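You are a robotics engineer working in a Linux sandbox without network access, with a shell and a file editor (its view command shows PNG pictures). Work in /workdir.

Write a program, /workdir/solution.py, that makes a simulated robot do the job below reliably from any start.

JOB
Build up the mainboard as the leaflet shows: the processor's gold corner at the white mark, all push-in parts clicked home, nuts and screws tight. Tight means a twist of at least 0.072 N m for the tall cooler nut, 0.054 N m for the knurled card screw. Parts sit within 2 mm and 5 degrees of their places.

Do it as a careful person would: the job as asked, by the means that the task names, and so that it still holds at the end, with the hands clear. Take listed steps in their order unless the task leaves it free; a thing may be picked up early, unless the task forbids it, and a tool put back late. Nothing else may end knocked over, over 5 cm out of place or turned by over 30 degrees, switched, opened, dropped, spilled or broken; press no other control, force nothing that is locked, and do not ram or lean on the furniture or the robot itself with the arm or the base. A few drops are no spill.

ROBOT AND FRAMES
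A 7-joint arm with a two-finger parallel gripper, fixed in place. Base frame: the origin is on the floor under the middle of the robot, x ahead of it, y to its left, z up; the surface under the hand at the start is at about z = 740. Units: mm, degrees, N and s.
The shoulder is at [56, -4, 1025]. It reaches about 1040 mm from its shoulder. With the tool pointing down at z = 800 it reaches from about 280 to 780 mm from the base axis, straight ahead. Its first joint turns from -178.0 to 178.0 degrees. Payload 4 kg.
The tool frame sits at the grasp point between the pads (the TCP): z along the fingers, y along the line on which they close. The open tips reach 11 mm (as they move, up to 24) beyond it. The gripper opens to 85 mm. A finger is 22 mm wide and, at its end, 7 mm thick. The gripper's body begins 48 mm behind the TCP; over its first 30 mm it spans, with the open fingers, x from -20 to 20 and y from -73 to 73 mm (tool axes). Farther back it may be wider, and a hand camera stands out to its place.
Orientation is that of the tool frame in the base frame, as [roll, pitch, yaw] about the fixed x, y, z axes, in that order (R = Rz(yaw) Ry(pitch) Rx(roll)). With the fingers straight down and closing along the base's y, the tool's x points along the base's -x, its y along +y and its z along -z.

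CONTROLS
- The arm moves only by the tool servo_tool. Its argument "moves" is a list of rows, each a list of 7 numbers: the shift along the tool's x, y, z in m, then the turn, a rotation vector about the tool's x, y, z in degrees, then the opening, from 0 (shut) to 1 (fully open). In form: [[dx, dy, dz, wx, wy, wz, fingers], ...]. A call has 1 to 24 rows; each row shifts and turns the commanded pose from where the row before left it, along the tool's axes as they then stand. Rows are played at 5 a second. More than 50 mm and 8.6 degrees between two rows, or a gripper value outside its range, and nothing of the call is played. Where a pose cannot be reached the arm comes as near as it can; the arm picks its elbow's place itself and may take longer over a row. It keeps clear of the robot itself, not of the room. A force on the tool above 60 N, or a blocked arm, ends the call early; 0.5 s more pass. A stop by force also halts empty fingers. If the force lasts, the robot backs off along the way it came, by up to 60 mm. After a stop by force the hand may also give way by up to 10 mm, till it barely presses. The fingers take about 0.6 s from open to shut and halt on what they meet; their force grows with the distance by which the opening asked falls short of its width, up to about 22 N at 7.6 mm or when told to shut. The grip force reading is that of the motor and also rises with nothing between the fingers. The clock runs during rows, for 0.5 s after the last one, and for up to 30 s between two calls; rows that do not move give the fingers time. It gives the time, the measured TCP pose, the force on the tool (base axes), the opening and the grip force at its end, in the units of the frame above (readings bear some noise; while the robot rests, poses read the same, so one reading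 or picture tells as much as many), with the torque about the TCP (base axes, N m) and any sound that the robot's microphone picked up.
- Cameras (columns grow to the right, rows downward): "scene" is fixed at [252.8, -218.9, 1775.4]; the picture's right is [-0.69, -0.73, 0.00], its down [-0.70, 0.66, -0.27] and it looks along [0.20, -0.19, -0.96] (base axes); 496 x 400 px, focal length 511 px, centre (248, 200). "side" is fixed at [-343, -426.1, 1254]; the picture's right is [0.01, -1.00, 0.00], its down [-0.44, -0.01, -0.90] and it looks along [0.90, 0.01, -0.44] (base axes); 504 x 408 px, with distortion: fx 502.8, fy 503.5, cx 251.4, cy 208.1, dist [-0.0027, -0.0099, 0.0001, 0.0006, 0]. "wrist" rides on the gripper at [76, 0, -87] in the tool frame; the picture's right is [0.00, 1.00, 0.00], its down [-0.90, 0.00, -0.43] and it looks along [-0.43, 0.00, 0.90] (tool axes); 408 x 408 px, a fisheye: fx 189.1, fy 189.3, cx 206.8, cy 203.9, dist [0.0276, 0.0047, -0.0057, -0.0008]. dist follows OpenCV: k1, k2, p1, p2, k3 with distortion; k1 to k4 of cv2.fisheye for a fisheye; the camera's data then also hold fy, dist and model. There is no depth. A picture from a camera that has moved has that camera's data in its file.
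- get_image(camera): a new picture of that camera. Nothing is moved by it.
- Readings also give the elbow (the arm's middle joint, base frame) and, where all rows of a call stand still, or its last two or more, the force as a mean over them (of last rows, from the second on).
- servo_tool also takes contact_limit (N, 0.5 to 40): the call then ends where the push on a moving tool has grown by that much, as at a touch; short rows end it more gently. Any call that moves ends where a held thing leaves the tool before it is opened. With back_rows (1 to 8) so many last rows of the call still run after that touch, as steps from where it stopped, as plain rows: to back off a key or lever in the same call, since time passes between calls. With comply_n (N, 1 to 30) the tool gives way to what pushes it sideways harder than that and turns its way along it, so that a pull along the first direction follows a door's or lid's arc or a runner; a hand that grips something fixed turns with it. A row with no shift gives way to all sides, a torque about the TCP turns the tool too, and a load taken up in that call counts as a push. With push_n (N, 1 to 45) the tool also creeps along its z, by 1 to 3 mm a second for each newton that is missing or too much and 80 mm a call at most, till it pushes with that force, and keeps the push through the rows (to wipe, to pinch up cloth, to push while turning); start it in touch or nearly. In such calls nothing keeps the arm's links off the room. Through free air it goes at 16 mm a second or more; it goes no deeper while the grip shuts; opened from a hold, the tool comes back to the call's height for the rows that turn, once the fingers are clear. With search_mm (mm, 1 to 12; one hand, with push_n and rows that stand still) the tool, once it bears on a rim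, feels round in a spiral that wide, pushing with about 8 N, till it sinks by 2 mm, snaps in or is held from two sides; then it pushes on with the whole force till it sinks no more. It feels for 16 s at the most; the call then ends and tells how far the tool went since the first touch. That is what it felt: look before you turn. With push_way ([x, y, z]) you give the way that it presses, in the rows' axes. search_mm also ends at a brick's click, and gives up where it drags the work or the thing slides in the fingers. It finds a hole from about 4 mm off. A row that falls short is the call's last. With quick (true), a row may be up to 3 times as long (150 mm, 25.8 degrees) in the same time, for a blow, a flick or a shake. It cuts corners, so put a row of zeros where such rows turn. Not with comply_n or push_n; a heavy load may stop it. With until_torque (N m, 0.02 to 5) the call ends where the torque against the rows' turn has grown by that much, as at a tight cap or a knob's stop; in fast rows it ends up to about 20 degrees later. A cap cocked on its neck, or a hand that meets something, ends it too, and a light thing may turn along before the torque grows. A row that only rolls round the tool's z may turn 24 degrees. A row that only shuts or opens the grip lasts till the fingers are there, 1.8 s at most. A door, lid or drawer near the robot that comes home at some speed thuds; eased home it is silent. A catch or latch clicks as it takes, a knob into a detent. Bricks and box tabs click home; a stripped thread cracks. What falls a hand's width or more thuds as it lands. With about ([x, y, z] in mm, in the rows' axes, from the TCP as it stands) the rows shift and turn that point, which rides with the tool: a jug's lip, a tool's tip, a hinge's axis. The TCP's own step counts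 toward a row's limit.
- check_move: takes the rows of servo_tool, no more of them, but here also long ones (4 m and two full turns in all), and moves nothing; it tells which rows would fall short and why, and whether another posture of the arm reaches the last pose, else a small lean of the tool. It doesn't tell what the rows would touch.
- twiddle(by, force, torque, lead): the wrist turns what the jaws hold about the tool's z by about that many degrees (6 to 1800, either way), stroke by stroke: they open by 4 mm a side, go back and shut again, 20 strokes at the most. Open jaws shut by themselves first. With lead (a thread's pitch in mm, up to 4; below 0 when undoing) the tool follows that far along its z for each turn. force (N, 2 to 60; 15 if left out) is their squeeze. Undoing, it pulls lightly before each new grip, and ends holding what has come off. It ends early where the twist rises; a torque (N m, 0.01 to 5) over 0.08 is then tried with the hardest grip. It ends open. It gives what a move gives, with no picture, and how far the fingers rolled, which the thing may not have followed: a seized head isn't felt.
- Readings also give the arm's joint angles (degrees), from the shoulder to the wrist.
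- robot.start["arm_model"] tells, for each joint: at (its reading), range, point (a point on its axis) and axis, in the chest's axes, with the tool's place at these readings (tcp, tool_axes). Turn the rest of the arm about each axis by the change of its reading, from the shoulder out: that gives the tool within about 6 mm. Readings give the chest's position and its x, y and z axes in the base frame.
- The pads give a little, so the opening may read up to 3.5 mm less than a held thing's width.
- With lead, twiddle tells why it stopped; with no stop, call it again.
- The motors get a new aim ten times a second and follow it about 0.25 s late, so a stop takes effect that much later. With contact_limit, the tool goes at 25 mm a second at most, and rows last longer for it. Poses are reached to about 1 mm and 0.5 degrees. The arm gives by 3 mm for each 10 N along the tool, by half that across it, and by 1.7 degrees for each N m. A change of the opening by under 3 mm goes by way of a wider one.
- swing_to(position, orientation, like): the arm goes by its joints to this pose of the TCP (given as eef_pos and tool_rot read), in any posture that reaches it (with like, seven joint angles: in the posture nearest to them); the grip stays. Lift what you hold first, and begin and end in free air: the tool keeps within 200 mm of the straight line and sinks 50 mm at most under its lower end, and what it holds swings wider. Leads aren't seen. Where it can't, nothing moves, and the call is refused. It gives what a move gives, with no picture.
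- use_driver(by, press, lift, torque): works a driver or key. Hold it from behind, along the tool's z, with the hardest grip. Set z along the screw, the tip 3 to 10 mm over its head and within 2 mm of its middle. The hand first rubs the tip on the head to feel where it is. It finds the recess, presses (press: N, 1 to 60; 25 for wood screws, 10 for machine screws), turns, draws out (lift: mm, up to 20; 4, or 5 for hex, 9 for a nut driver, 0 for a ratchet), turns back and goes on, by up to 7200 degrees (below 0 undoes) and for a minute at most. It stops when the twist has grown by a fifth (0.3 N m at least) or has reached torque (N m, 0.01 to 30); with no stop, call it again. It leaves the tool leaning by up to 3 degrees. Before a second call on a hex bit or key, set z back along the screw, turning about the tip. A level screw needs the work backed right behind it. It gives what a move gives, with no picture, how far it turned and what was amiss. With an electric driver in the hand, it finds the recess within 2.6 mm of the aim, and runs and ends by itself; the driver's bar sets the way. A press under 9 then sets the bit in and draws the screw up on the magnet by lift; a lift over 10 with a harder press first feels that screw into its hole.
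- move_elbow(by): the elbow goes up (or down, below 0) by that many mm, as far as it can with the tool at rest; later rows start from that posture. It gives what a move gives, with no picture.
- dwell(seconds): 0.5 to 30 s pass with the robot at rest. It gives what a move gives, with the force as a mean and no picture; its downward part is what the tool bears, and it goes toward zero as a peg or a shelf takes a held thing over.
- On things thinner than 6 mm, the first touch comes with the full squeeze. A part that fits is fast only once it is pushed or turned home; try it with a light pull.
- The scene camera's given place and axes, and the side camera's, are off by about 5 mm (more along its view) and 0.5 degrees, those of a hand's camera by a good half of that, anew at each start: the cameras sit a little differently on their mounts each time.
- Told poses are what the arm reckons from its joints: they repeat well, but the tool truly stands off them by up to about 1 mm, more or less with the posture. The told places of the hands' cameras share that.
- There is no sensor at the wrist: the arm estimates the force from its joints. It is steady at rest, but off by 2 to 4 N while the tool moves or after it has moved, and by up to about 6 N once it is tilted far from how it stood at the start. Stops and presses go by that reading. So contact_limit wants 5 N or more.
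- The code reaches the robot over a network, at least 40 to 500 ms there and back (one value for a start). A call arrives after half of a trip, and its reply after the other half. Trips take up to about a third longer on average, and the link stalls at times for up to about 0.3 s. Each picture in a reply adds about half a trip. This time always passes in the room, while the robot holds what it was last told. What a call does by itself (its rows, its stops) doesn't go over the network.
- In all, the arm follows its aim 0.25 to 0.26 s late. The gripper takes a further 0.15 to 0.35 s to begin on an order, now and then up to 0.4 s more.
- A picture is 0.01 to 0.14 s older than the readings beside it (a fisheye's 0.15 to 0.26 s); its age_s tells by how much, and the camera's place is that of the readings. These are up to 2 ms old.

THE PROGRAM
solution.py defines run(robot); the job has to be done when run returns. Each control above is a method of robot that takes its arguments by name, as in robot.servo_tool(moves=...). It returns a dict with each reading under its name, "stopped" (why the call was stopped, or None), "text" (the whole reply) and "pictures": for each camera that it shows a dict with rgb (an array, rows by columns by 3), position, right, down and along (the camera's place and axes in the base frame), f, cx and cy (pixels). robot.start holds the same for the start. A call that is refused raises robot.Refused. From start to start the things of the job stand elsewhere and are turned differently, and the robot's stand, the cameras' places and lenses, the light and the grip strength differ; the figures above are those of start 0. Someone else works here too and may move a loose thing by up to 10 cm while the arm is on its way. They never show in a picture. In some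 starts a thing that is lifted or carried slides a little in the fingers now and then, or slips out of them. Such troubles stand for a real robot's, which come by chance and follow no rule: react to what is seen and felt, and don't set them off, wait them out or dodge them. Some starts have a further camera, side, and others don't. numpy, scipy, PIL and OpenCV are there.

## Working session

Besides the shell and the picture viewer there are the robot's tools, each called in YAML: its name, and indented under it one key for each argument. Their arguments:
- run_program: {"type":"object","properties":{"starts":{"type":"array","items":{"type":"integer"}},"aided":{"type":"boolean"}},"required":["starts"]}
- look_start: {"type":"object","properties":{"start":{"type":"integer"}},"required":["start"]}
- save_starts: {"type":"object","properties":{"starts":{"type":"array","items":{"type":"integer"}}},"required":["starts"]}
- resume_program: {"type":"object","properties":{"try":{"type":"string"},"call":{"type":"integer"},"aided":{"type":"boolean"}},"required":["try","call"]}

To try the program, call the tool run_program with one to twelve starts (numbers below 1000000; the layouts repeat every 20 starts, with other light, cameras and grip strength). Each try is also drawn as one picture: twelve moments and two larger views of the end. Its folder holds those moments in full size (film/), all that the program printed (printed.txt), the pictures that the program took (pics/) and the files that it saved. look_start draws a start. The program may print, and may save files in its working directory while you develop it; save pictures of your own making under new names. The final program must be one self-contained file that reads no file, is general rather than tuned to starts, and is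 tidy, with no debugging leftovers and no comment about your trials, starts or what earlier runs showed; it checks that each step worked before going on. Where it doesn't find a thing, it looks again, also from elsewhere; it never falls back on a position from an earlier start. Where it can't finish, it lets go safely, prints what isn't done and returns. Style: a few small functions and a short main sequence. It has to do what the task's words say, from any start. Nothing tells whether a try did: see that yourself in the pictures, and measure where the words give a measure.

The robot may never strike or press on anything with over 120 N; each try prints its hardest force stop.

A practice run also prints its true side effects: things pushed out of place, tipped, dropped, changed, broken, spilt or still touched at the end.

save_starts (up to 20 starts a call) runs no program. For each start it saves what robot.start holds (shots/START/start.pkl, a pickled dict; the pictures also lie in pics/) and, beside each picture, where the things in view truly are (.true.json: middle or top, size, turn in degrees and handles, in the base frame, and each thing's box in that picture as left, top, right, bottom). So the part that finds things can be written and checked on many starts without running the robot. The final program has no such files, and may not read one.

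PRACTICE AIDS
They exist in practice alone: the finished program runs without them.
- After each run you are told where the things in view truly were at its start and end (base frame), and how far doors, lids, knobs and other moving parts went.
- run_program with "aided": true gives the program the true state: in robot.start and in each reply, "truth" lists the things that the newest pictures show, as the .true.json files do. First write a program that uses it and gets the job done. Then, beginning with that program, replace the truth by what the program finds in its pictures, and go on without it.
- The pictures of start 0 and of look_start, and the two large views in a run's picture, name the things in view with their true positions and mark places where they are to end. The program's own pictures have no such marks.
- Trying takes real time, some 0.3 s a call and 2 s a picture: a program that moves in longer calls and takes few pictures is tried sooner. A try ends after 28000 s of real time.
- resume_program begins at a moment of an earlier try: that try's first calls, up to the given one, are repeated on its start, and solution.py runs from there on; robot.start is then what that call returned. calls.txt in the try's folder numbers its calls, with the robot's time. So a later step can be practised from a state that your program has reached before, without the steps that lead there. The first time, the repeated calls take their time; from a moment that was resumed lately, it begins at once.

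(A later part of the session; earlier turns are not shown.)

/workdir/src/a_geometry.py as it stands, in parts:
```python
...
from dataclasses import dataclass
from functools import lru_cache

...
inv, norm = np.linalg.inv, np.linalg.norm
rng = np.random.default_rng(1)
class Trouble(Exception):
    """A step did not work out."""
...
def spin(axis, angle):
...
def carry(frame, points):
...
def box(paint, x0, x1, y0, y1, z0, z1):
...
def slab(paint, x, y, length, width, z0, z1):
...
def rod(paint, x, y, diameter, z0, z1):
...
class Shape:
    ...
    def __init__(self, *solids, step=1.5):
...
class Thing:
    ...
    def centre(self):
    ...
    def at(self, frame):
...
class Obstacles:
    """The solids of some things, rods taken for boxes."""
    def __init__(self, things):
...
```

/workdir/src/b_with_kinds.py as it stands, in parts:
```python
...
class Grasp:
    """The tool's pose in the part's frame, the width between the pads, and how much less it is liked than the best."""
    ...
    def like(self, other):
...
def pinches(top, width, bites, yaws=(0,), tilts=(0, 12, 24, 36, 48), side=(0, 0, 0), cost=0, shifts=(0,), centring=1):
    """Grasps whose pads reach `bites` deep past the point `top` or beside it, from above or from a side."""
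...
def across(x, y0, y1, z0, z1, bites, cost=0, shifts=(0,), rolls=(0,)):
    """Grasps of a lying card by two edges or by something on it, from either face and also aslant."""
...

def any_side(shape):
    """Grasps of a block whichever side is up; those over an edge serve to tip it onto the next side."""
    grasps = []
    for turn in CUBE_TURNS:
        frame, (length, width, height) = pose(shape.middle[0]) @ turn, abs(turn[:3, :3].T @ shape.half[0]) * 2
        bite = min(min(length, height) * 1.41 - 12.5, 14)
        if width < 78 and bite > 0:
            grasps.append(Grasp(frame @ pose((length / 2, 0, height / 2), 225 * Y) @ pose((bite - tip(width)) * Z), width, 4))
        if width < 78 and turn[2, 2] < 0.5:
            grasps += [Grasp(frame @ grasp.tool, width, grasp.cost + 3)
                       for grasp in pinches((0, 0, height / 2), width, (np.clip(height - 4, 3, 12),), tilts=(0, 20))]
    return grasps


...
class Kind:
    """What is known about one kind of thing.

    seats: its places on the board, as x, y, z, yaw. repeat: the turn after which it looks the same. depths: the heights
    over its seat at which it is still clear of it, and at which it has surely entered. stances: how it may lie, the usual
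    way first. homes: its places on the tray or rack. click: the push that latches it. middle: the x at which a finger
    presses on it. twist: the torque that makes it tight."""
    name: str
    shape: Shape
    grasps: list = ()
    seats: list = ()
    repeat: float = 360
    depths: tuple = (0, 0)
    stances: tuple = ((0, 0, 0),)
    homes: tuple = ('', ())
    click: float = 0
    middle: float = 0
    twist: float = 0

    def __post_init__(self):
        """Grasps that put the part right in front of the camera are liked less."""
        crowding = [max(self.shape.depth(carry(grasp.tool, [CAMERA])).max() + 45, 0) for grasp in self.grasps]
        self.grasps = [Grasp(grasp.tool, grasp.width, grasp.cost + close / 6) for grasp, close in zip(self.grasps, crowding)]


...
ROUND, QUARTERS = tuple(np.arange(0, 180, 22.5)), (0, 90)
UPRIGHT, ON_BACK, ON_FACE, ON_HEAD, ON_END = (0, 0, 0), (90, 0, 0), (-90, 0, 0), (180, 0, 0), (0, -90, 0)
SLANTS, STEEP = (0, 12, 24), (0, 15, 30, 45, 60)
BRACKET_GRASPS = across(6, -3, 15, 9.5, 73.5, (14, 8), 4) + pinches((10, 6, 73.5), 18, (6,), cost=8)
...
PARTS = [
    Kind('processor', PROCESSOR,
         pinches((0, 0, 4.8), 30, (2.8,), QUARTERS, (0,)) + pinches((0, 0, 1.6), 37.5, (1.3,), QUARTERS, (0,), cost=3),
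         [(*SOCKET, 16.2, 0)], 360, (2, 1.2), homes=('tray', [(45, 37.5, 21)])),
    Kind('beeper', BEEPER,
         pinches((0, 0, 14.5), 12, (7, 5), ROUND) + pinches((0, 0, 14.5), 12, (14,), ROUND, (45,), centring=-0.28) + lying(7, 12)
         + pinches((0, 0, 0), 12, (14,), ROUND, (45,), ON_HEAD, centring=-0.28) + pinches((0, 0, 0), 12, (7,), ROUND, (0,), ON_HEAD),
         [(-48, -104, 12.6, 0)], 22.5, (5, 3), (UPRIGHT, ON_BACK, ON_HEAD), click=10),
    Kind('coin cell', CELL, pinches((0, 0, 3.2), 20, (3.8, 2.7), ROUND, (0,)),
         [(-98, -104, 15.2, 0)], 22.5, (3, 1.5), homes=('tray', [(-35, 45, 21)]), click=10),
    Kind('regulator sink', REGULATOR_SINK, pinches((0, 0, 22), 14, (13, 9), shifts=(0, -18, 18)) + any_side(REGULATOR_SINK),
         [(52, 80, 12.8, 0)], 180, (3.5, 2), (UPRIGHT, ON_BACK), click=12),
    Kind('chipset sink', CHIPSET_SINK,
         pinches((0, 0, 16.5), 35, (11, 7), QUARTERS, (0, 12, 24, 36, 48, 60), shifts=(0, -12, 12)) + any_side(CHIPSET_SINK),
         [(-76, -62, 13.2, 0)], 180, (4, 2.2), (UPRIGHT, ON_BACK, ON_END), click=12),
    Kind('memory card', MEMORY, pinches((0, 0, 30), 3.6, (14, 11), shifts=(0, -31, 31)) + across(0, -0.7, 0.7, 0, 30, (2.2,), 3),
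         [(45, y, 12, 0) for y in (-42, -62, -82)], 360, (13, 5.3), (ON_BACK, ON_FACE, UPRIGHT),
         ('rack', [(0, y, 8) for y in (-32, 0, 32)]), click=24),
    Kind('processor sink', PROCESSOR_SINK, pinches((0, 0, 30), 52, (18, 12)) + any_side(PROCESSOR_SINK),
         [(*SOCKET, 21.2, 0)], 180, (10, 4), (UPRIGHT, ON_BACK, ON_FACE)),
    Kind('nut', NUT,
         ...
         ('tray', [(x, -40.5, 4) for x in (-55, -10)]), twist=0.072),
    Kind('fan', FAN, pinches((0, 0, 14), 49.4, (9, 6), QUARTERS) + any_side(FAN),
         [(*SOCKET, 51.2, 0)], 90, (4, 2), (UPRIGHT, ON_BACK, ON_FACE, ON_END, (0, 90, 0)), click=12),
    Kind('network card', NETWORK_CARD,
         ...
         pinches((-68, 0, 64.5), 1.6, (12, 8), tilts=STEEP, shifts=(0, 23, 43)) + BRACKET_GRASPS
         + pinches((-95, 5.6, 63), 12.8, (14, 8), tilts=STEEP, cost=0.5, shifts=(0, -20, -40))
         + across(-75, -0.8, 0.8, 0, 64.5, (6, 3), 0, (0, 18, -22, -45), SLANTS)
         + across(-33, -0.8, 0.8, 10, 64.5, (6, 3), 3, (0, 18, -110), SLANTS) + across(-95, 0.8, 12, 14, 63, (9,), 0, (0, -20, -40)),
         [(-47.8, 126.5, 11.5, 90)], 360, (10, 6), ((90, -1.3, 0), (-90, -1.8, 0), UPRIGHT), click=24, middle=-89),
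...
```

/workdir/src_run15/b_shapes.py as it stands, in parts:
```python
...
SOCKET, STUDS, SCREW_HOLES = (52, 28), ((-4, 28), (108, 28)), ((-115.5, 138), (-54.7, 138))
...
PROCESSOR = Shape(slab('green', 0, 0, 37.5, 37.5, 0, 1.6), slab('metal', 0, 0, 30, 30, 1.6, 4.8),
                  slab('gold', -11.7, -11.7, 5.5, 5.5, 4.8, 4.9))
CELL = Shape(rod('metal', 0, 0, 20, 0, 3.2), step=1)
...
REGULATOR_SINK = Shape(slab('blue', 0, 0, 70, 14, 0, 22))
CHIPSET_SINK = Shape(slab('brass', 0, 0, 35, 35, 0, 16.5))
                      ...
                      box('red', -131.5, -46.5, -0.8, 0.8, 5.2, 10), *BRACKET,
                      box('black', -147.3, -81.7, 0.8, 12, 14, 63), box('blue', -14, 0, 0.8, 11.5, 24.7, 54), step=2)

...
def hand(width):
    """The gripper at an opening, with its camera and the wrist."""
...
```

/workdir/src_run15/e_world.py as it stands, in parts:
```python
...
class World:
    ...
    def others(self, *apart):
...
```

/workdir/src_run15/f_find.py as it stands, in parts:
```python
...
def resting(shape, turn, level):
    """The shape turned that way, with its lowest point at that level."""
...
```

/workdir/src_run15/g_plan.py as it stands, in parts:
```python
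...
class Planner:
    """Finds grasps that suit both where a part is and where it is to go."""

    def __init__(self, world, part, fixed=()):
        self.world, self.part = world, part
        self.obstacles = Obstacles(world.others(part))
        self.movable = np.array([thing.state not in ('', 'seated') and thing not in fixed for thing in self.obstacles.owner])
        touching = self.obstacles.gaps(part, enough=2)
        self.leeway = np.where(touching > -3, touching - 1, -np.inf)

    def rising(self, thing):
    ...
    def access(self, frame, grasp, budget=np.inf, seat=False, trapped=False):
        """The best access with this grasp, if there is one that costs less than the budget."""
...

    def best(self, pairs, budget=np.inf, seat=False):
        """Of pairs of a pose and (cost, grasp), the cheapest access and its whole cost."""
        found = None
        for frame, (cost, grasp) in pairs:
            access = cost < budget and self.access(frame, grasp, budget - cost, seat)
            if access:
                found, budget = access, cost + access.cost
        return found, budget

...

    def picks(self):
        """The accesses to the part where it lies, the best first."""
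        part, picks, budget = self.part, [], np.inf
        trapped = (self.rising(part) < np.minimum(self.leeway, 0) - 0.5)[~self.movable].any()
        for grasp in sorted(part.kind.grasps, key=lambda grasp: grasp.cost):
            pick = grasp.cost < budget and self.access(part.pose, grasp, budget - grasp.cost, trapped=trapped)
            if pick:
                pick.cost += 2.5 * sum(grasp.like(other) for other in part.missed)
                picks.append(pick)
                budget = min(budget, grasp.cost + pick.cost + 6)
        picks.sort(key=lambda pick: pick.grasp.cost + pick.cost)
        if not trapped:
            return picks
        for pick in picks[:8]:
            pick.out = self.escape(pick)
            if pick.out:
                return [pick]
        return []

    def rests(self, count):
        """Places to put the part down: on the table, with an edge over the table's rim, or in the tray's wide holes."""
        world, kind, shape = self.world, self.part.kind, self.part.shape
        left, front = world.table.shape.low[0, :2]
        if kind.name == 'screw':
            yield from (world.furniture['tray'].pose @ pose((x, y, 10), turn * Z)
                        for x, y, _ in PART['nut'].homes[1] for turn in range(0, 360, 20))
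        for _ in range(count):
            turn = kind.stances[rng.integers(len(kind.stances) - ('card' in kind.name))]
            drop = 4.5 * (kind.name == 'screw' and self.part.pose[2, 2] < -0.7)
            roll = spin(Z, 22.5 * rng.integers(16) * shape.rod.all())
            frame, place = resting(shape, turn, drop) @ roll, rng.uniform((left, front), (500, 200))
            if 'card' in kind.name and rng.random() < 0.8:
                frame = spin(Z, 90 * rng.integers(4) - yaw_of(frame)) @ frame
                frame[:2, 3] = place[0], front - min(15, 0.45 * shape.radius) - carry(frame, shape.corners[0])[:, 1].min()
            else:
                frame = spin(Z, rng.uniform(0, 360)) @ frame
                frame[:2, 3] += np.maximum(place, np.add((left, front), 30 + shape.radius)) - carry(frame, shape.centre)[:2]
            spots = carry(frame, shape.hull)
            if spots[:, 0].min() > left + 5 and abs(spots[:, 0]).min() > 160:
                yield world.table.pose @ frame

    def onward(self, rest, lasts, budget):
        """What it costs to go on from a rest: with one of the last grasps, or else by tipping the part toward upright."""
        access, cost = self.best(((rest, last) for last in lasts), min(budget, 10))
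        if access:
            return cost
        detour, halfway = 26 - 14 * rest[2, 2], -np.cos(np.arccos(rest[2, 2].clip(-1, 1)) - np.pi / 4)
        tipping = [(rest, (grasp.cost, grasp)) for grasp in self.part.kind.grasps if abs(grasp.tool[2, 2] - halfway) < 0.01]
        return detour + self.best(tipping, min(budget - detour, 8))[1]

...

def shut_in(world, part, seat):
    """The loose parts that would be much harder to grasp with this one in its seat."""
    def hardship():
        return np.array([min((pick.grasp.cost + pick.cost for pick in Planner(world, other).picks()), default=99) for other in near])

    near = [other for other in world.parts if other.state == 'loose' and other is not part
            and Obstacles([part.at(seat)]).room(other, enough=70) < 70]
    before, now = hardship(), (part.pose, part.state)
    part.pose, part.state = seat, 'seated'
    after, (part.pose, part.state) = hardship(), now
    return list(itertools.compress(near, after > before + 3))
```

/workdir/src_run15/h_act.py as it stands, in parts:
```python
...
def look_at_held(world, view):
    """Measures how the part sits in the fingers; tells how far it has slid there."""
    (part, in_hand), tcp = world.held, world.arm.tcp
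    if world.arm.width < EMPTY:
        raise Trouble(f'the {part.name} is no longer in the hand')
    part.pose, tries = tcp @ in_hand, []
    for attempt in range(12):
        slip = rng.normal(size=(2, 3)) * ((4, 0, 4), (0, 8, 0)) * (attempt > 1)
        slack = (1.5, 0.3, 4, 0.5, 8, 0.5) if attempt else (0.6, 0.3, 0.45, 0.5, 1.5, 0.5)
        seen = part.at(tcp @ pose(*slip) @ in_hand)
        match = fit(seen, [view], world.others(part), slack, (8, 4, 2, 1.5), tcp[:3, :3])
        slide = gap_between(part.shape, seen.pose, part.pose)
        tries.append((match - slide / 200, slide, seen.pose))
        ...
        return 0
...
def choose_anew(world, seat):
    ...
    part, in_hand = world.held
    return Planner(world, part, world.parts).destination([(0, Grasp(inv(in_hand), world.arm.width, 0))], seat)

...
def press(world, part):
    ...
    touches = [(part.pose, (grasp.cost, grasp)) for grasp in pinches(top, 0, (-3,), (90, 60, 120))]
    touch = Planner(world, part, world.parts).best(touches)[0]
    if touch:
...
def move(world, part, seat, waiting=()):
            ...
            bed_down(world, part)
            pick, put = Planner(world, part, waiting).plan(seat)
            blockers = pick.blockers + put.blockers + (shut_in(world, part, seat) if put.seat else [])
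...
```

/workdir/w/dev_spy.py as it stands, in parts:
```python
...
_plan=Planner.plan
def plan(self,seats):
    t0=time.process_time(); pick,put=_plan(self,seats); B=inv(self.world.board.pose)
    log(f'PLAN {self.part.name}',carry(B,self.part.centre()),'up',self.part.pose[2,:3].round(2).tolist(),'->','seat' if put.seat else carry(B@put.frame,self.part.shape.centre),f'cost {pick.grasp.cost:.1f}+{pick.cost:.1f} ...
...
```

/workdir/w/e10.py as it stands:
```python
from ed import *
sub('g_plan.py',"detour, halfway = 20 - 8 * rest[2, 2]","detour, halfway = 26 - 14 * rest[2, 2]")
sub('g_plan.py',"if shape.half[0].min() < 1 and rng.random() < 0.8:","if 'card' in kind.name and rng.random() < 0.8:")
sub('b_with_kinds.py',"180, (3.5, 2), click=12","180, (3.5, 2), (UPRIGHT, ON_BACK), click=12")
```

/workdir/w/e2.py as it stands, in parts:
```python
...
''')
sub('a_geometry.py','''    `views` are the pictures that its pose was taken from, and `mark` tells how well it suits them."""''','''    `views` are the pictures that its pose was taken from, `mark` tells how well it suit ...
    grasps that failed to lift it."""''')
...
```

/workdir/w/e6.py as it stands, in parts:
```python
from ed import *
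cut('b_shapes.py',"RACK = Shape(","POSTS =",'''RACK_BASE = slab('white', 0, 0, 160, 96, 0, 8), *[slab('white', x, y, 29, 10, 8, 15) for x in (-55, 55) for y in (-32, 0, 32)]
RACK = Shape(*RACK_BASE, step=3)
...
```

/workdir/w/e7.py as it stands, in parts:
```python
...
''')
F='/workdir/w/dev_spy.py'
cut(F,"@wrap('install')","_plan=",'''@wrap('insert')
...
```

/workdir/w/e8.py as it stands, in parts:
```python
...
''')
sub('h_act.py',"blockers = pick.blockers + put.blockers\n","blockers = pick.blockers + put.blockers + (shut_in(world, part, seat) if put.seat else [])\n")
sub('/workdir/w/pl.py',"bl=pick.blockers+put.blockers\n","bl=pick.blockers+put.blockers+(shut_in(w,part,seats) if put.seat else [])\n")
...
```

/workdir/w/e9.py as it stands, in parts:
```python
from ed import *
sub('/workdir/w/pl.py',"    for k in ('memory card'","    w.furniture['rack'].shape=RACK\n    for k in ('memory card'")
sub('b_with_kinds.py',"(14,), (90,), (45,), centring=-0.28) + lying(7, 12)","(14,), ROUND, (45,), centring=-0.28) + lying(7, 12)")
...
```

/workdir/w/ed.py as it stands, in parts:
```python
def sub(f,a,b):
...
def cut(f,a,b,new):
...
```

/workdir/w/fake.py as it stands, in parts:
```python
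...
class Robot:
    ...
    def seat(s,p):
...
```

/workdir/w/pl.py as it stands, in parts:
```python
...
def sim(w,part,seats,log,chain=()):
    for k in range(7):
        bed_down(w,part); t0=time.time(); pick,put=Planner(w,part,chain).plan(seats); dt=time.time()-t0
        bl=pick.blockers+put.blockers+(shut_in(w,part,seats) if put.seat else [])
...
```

```bash
cd /workdir/w; export OMP_NUM_THREADS=1 OPENBLAS_NUM_THREADS=1; python3 - <<'E'
from ed import *
sub('b_shapes.py',"box('black', -147.3, -81.7, 0.8, 12, 14, 63)","box('black', -147.5, -82, 0.8, 12, 23, 61)")
sub('b_shapes.py',"slab('gold', -11.7, -11.7, 5.5, 5.5, 4.8, 4.9))","slab('gold', -12, -12, 6, 6, 4.8, 4.9))")
K='b_with_kinds.py'
sub(K,"pinches((-95, 5.6, 63), 12.8, (14, 8)","pinches((-95, 5.6, 64.5), 12.8, (16, 10)")
sub(K,"across(-95, 0.8, 12, 14, 63, (9,)","across(-95, 0.8, 12, 23, 61, (9,)")
sub(K,"pinches((0, 0, 14), 49.4, (9, 6)","pinches((0, 0, 14), 50, (9, 6)")
sub(K,'''def any_side(shape):''','''def edgewise(reach, thickness, bites):
    """Grasps of a flat part by its two faces, from any of four sides."""
    return [Grasp(spin(Z, yaw) @ grasp.tool, thickness, grasp.cost) for yaw in range(0, 360, 90)
            for grasp in pinches((reach, 0, thickness / 2), thickness, bites, (90,), (0, 25), (0, 90, 0), 2)]


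def any_side(shape):''')
cut(K,"    Kind('processor', PROCESSOR,","    Kind('beeper'","""    Kind('processor', PROCESSOR,
         pinches((0, 0, 4.8), 30, (2.8,), QUARTERS, (0,)) + pinches((0, 0, 1.6), 37.5, (4,), QUARTERS, (0,), cost=3)
         + pinches((0, 0, 0), 37.5, (4.4, 3), QUARTERS, (0,), ON_HEAD) + edgewise(18.75, 4.8, (10,)),
         [(*SOCKET, 16.2, 0)], 360, (2, 1.2), (UPRIGHT, ON_HEAD, ON_BACK), ('tray', [(45, 37.5, 21)])),
""")
cut(K,"    Kind('coin cell', CELL,","    Kind('memory card'","""    Kind('coin cell', CELL,
         pinches((0, 0, 3.2), 20, (3.8, 2.9), ROUND, (0,)) + pinches((0, 0, 0), 20, (3.8, 2.9), ROUND, (0,), ON_HEAD) + edgewise(10, 3.2, (5,)),
         [(-98, -104, 15.2, 0)], 22.5, (3, 1.5), (UPRIGHT, ON_HEAD, ON_BACK), ('tray', [(-35, 45, 21)]), click=10),
    Kind('regulator sink', REGULATOR_SINK, pinches((0, 0, 22), 14, (13, 9), shifts=(0, -18, 18)) + any_side(REGULATOR_SINK),
         [(52, 80, 12.8, 0)], 180, (3.5, 2), SIDES[:4], click=12),
    Kind('chipset sink', CHIPSET_SINK,
         pinches((0, 0, 16.5), 35, (11, 7), QUARTERS, (0, 12, 24, 36, 48, 60), shifts=(0, -12, 12)) + any_side(CHIPSET_SINK),
         [(-76, -62, 13.2, 0)], 180, (4, 2.2), SIDES, click=12),
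""")
sub(K,"180, (10, 4), (UPRIGHT, ON_BACK, ON_FACE)),","180, (10, 4), SIDES[:4]),")
sub(K,"(UPRIGHT, ON_BACK, ON_FACE, ON_END, (0, 90, 0)), click=12)","SIDES, click=12)")
sub(K,"UPRIGHT, ON_BACK, ON_FACE, ON_HEAD, ON_END = (0, 0, 0), (90, 0, 0), (-90, 0, 0), (180, 0, 0), (0, -90, 0)\n","SIDES = (0, 0, 0), (90, 0, 0), (-90, 0, 0), (180, 0, 0), (0, -90, 0), (0, 90, 0)\nUPRIGHT, ON_BACK, ON_FACE, ON_HEAD, ON_END = SIDES[:5]\n")
sub(K,"""way first. homes:""","""way first; a thin part is never put down in the last of them. homes:""")
sub(K,'''        """Grasps that put the part right in front of the camera are liked less."""
''','''        """Grasps that put the part right in front of the camera are liked less."""
        self.thin = 0.5 < self.shape.half[0].min() < 2
''')
G='g_plan.py'
sub(G,'''    def __init__(self, world, part, fixed=()):
        self.world, self.part = world, part
''','''    def __init__(self, world, part, seat=None, fixed=()):
        self.world, self.part, self.kind = world, part, part.kind
        self.goals = [seat @ spin(Z, turn) for turn in np.arange(0, 360, part.kind.repeat) if seat is not None]
''')
sub(G,'''    def best(self, pairs, budget=np.inf, seat=False):''','''    def best(self, pairs, budget=np.inf, most=np.inf, seat=False):''')
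sub(G,"self.access(frame, grasp, budget - cost, seat)","self.access(frame, grasp, min(budget - cost, most), seat)")
cut(G,"    def picks(self):","        if not trapped:",'''    def picks(self, costs=None):
        """The accesses to the part where it lies, the best first, given what each grasp costs."""
        part, picks, budget = self.part, [], np.inf
        costs = costs or {grasp: grasp.cost for grasp in self.kind.grasps}
        trapped = (self.rising(part) < np.minimum(self.leeway, 0) - 0.5)[~self.movable].any()
        for grasp in sorted(costs, key=costs.get):
            pick = costs[grasp] < budget and self.access(part.pose, grasp, budget - costs[grasp], trapped=trapped)
            if pick:
                pick.cost += 2.5 * sum(grasp.like(other) for other in part.missed)
                picks.append(pick)
                budget = min(budget, costs[grasp] + pick.cost + 6)
        picks.sort(key=lambda pick: costs[pick.grasp] + pick.cost)
''')
sub(G,"world, kind, shape = self.world, self.part.kind, self.part.shape","world, kind, shape = self.world, self.kind, self.part.shape")
sub(G,"len(kind.stances) - ('card' in kind.name))]","len(kind.stances) - kind.thin)]")
sub(G,"if 'card' in kind.name and rng.random() < 0.8:","if kind.thin and rng.random() < 0.8:")
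cut(G,"    def onward(self","def shut_in",'''    def steep(self, grasp):
        return grasp.tool[2, 2] < (-0.998 if self.kind.twist else -0.6)

    def seating(self, firsts):
        """The best access to the seat with one of these grasps."""
        return self.best(((goal, first) for first in firsts if self.steep(first[1]) for goal in self.goals), seat=True)[0]

    @cached_property
    def hands(self):
        grasps = self.kind.grasps
        return np.array([carry(grasp.tool, hand(round(grasp.width)).hull) for grasp in grasps]), np.array([grasp.tool[:3] for grasp in grasps])

    def usable(self, stance, level):
        """The grasps that keep the hand off the table, or could take a thin part over the table's rim."""
        hulls, tools = self.hands
        axes = stance[2, :3] @ tools
        clear = (hulls @ stance[2, :3]).min(1) + stance[2, 3] > level - 0.3
        return list(itertools.compress(self.kind.grasps, clear | self.kind.thin & (abs(axes[:, 1]) > 0.9)))

    @cached_property
    def outlook(self):
        """For each grasp its cost, with that of the changes of grasp that lead from it to the seat."""
        kind, shape = self.kind, self.part.shape
        changes = {grasp: 0 for grasp in filter(self.steep, kind.grasps)
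                   if not self.goals or any(self.access(goal, grasp, 20, True) for goal in self.goals)}
        groups = [self.usable(resting(shape, turn, 0) @ spin(Z, roll), 0) for turn in kind.stances[:len(kind.stances) - kind.thin]
                  for roll in np.arange(0, 360, 22.5 if shape.rod.all() else 360)]
        for count in range(1, 5):
            changes = {grasp: count for group in groups if any(grasp in changes for grasp in group) for grasp in group} | changes
        return {grasp: grasp.cost + 12 * changes.get(grasp, 5) for grasp in kind.grasps}

    def best_rest(self, firsts):
        """A rest that one of the first grasps reaches, and from which the part is best taken on."""
        part, level, found, budget = self.part, self.world.level, None, np.inf
        above = Obstacles([thing for thing in self.world.others(part) if thing is not self.world.table])
        for rest in self.rests(1500):
            room = above.room(part.at(rest), enough=50) if rest[2, 3] < level + 8 or not self.kind.twist else 50
            cost = norm(carry(rest, part.shape.centre) - part.centre()) / 150 + (50 - room) / 20
            if room > 8 and cost < budget:
                lasts = sorted(((self.outlook[grasp], grasp) for grasp in self.usable(rest, level)), key=lambda last: last[0])[:60]
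                put, more = self.best(((rest, first) for first in firsts), budget - cost - lasts[0][0], 10) if lasts else (None, 0)
                if put:
                    last, rest_cost = self.best(((rest, last) for last in lasts), budget - cost - more, 8)
                    if last:
                        found, budget = put, cost + more + rest_cost
        return found

    def destination(self, firsts):
        """An access with one of the first grasps to where the part goes next: the seat if possible, or else a rest."""
        put = self.seating(firsts) or self.best_rest(firsts)
        if not put:
            raise Trouble(f'there is no place to put the {self.part.name} down')
        return put

    def plan(self):
        """An access where the part is, and one with the same grasp where it goes next."""
        def firsts():
            return [(grasp.cost + pick.cost, grasp) for grasp, pick in picks.items()]

        picks = {pick.grasp: pick for pick in self.picks()}
        if not picks:
            raise Trouble(f'there is no way to grasp the {self.part.name}')
        put = self.seating(firsts())
        if not put:
            picks = {pick.grasp: pick for pick in [*self.picks(self.outlook)[:24], *list(picks.values())[:8]]}
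            put = self.destination(firsts())
        return picks[put.grasp], put


''')
sub('a_geometry.py',"from functools import lru_cache","from functools import cached_property, lru_cache")
H='h_act.py'
sub(H,"Planner(world, part, world.parts).destination([(0, Grasp(inv(in_hand), world.arm.width, 0))], seat)","Planner(world, part, seat, world.parts).destination([(0, Grasp(inv(in_hand), world.arm.width, 0))])")
sub(H,"Planner(world, part, world.parts).best(touches)","Planner(world, part, fixed=world.parts).best(touches)")
sub(H,"Planner(world, part, waiting).plan(seat)","Planner(world, part, seat, waiting).plan()")
sub(H,'''    part.pose, tries = tcp @ in_hand, []
''','''    part.pose, tries = tcp @ in_hand, []
    pivot = 0.5 if np.ptp(carry(in_hand, part.shape.hull)[:, 2]) < 7 else 8
''')
sub(H,"((4, 0, 4), (0, 8, 0)) * (attempt > 1)","((4, 0, 4), (0, pivot, 0)) * (attempt > 1)")
sub(H,"(1.5, 0.3, 4, 0.5, 8, 0.5) if attempt else (0.6, 0.3, 0.45, 0.5, 1.5, 0.5)","(1.5, 0.3, 4, 0.5, pivot, 0.5) if attempt else (0.6, 0.3, 0.45, 0.5, pivot / 5, 0.5)")
sub('dev_spy.py' if 0 else '/workdir/w/dev_spy.py',"def plan(self,seats):\n    t0=time.process_time(); pick,put=_plan(self,seats)","def plan(self):\n    t0=time.process_time(); pick,put=_plan(self)")
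sub('/workdir/w/pl.py',"Planner(w,part,chain).plan(seats)","Planner(w,part,seats,chain).plan()")
E
cat pl2.py; time python3 pl.py
```

```text
"""rods in odd stances at random places"""
from pl import *
import lib
def go(a):
    n,name,turn=a; w=mkworld(n); r=np.random.default_rng(n); p=[p for p in w.parts if p.name==name][0]
    for q in w.parts:
        if q is p: break
        if q.kind is not p.kind and q.state!='seated':
            x,y,z,yaw=q.kind.seats[[o for o in w.parts if o.kind is q.kind].index(q)]; q.pose=w.board.pose@P(x,y,z,yaw); q.state='seated'
    while True:
        f=spin(Z,r.uniform(0,360))@resting(p.shape,turn,0); f[:2,3]=r.uniform((-350,-190),(380,180)); p.pose=w.board.pose@f
        if Obstacles(w.others(p,w.table)).room(p)>15: break
    p.state='loose'; log=[]; x,y,z,yaw=p.kind.seats[0]
    try: sim(w,p,w.board.pose@P(x,y,z,yaw),log)
    except Trouble as e: log.append('!!!'+str(e))
    return f'{n} {name} {turn} {f[:2,3].round()}: '+'; '.join(log)
if __name__=='__main__':
    with Pool(2) as p:
        for r in p.imap(go,[(n,k,t) for n,(k,t) in enumerate([(k,t) for k in('beeper','screw','nut') for t in(ON_BACK,ON_BACK,ON_HEAD)]+[('fan',ON_BACK),('fan',ON_HEAD),('chipset sink',ON_BACK),('processor sink',ON_BACK),('regulator sink',ON_BACK),('memory card',ON_BACK),('memory card',ON_FACE),('coin cell',UPRIGHT),('processor',UPRIGHT)])]): print(r,flush=True)
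0 (24s): [beep blocked by netw]; netw>439,-208 c0+0+1; scre>435,-43 c1+1+2
1 (21s): beep>408,-181 c1+2+2 t3; [fan blocked by netw]; netw>-328,-210 c0+0+1 t2; [netw blocked by grap]; grap>245,-209 c0+2+0; scre>218,-178 c1+4+2 t3; scre>428,-178 c0+0+2
2 (24s): [proc blocked by grap]; grap>281,-211 c1+0+0 t2; netw>-339,-210 c0+2+1
3 (16s): netw>239,-203 c1+0+1 t3; [netw blocked by grap]; grap>423,-203 c1+0+5 slide
4 (25s): [proc blocked by grap]; grap>354,-211 c0+0+3; [beep blocked by netw]; netw>-335,-209 c0+1+2
5 (22s): [beep blocked by grap]; grap>320,-208 c0+2+0 t2; netw>-318,-210 c2+0+1
6 (28s): [proc blocked by grap]; grap>480,-214 c1+0+12 t2; netw>-335,-210 c0+2+1
7 (24s): netw>-334,-212 c0+0+1; [netw blocked by grap]; grap>255,-211 c2+0+2 t2
8 (30s): [beep blocked by netw]; netw>296,-206 c0+2+1; grap>241,-206 c1+0+1 t4
9 (15s): memo>seat c5+4+1; netw>214,-208 c0+1+3 t2 slide; grap>249,-208 c1+0+2 t3
10 (41s): netw>-255,-217 c0+0+5 t3; [netw blocked by grap]; grap>305,-215 c4+4+8 t8 slide
11 (17s): [coin blocked by netw]; netw>252,-203 c1+0+1; grap>-295,-205 c2+0+0
12 (21s): [proc blocked by grap]; grap>487,-214 c8+0+3; netw>-331,-213 c0+2+1
13 (35s): [beep blocked by grap]; [grap blocked by netw]; netw>441,-208 c1+0+1; !!!there is no place to put the graphics card down[0. 0. 1.]{'OK': 172, 'reach': 155}; [memo blocked by grap]; !!!there is no place to put the graphics card down[0. 0. 1.]{'OK': 77, 'other': 8, 'reach': 36, 'closed table0': 1}; [memo blocked by grap]; !!!there is no place to put the graphics card down[0. 0. 1.]{'OK': 98, 'reach': 22, 'closed table0': 3}; [memo blocked by grap]; !!!there is no place to put the graphics card down[0. 0. 1.]{'OK': 102, 'reach': 20, 'other': 2, 'closed table0': 2}; grap>-308,-208 c0+1+3 t2
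14 (21s): [proc blocked by netw]; netw>281,-208 c0+0+1 t2
15 (20s): [coin blocked by grap]; grap>-273,-212 c1+0+2 t2; grap>395,-212 c1+0+0 t4; scre>230,-136 c1+1+2
16 (20s): [proc blocked by grap]; grap>415,-205 c1+0+2; netw>216,-205 c2+0+3 t2
17 (14s): [proc blocked by grap]; grap>455,-204 c2+0+0; netw>-327,-203 c0+0+1
18 (18s): [fan blocked by grap]; grap>246,-211 c0+0+0; netw>-351,-187 c5+1+6 t3; netw>-333,-212 c0+2+1
19 (15s): [proc blocked by netw]; netw>464,-207 c0+1+0 t2; grap>-300,-211 c7+0+2
real	4m4.853s
user	7m56.896s
sys	0m0.304s
```

```bash
cd /workdir; ls; wc -l src/*.py
```

```text
__pycache__
pics
runs
shots
solution.py
src
src_ctx6
src_ctx7
src_run15
start0
w
  232 src/a_geometry.py
  132 src/b_shapes.py
  142 src/b_with_kinds.py
  307 src/c_vision.py
  143 src/d_arm.py
  187 src/e_world.py
  200 src/f_find.py
  217 src/g_plan.py
  256 src/h_act.py
 1816 total
```

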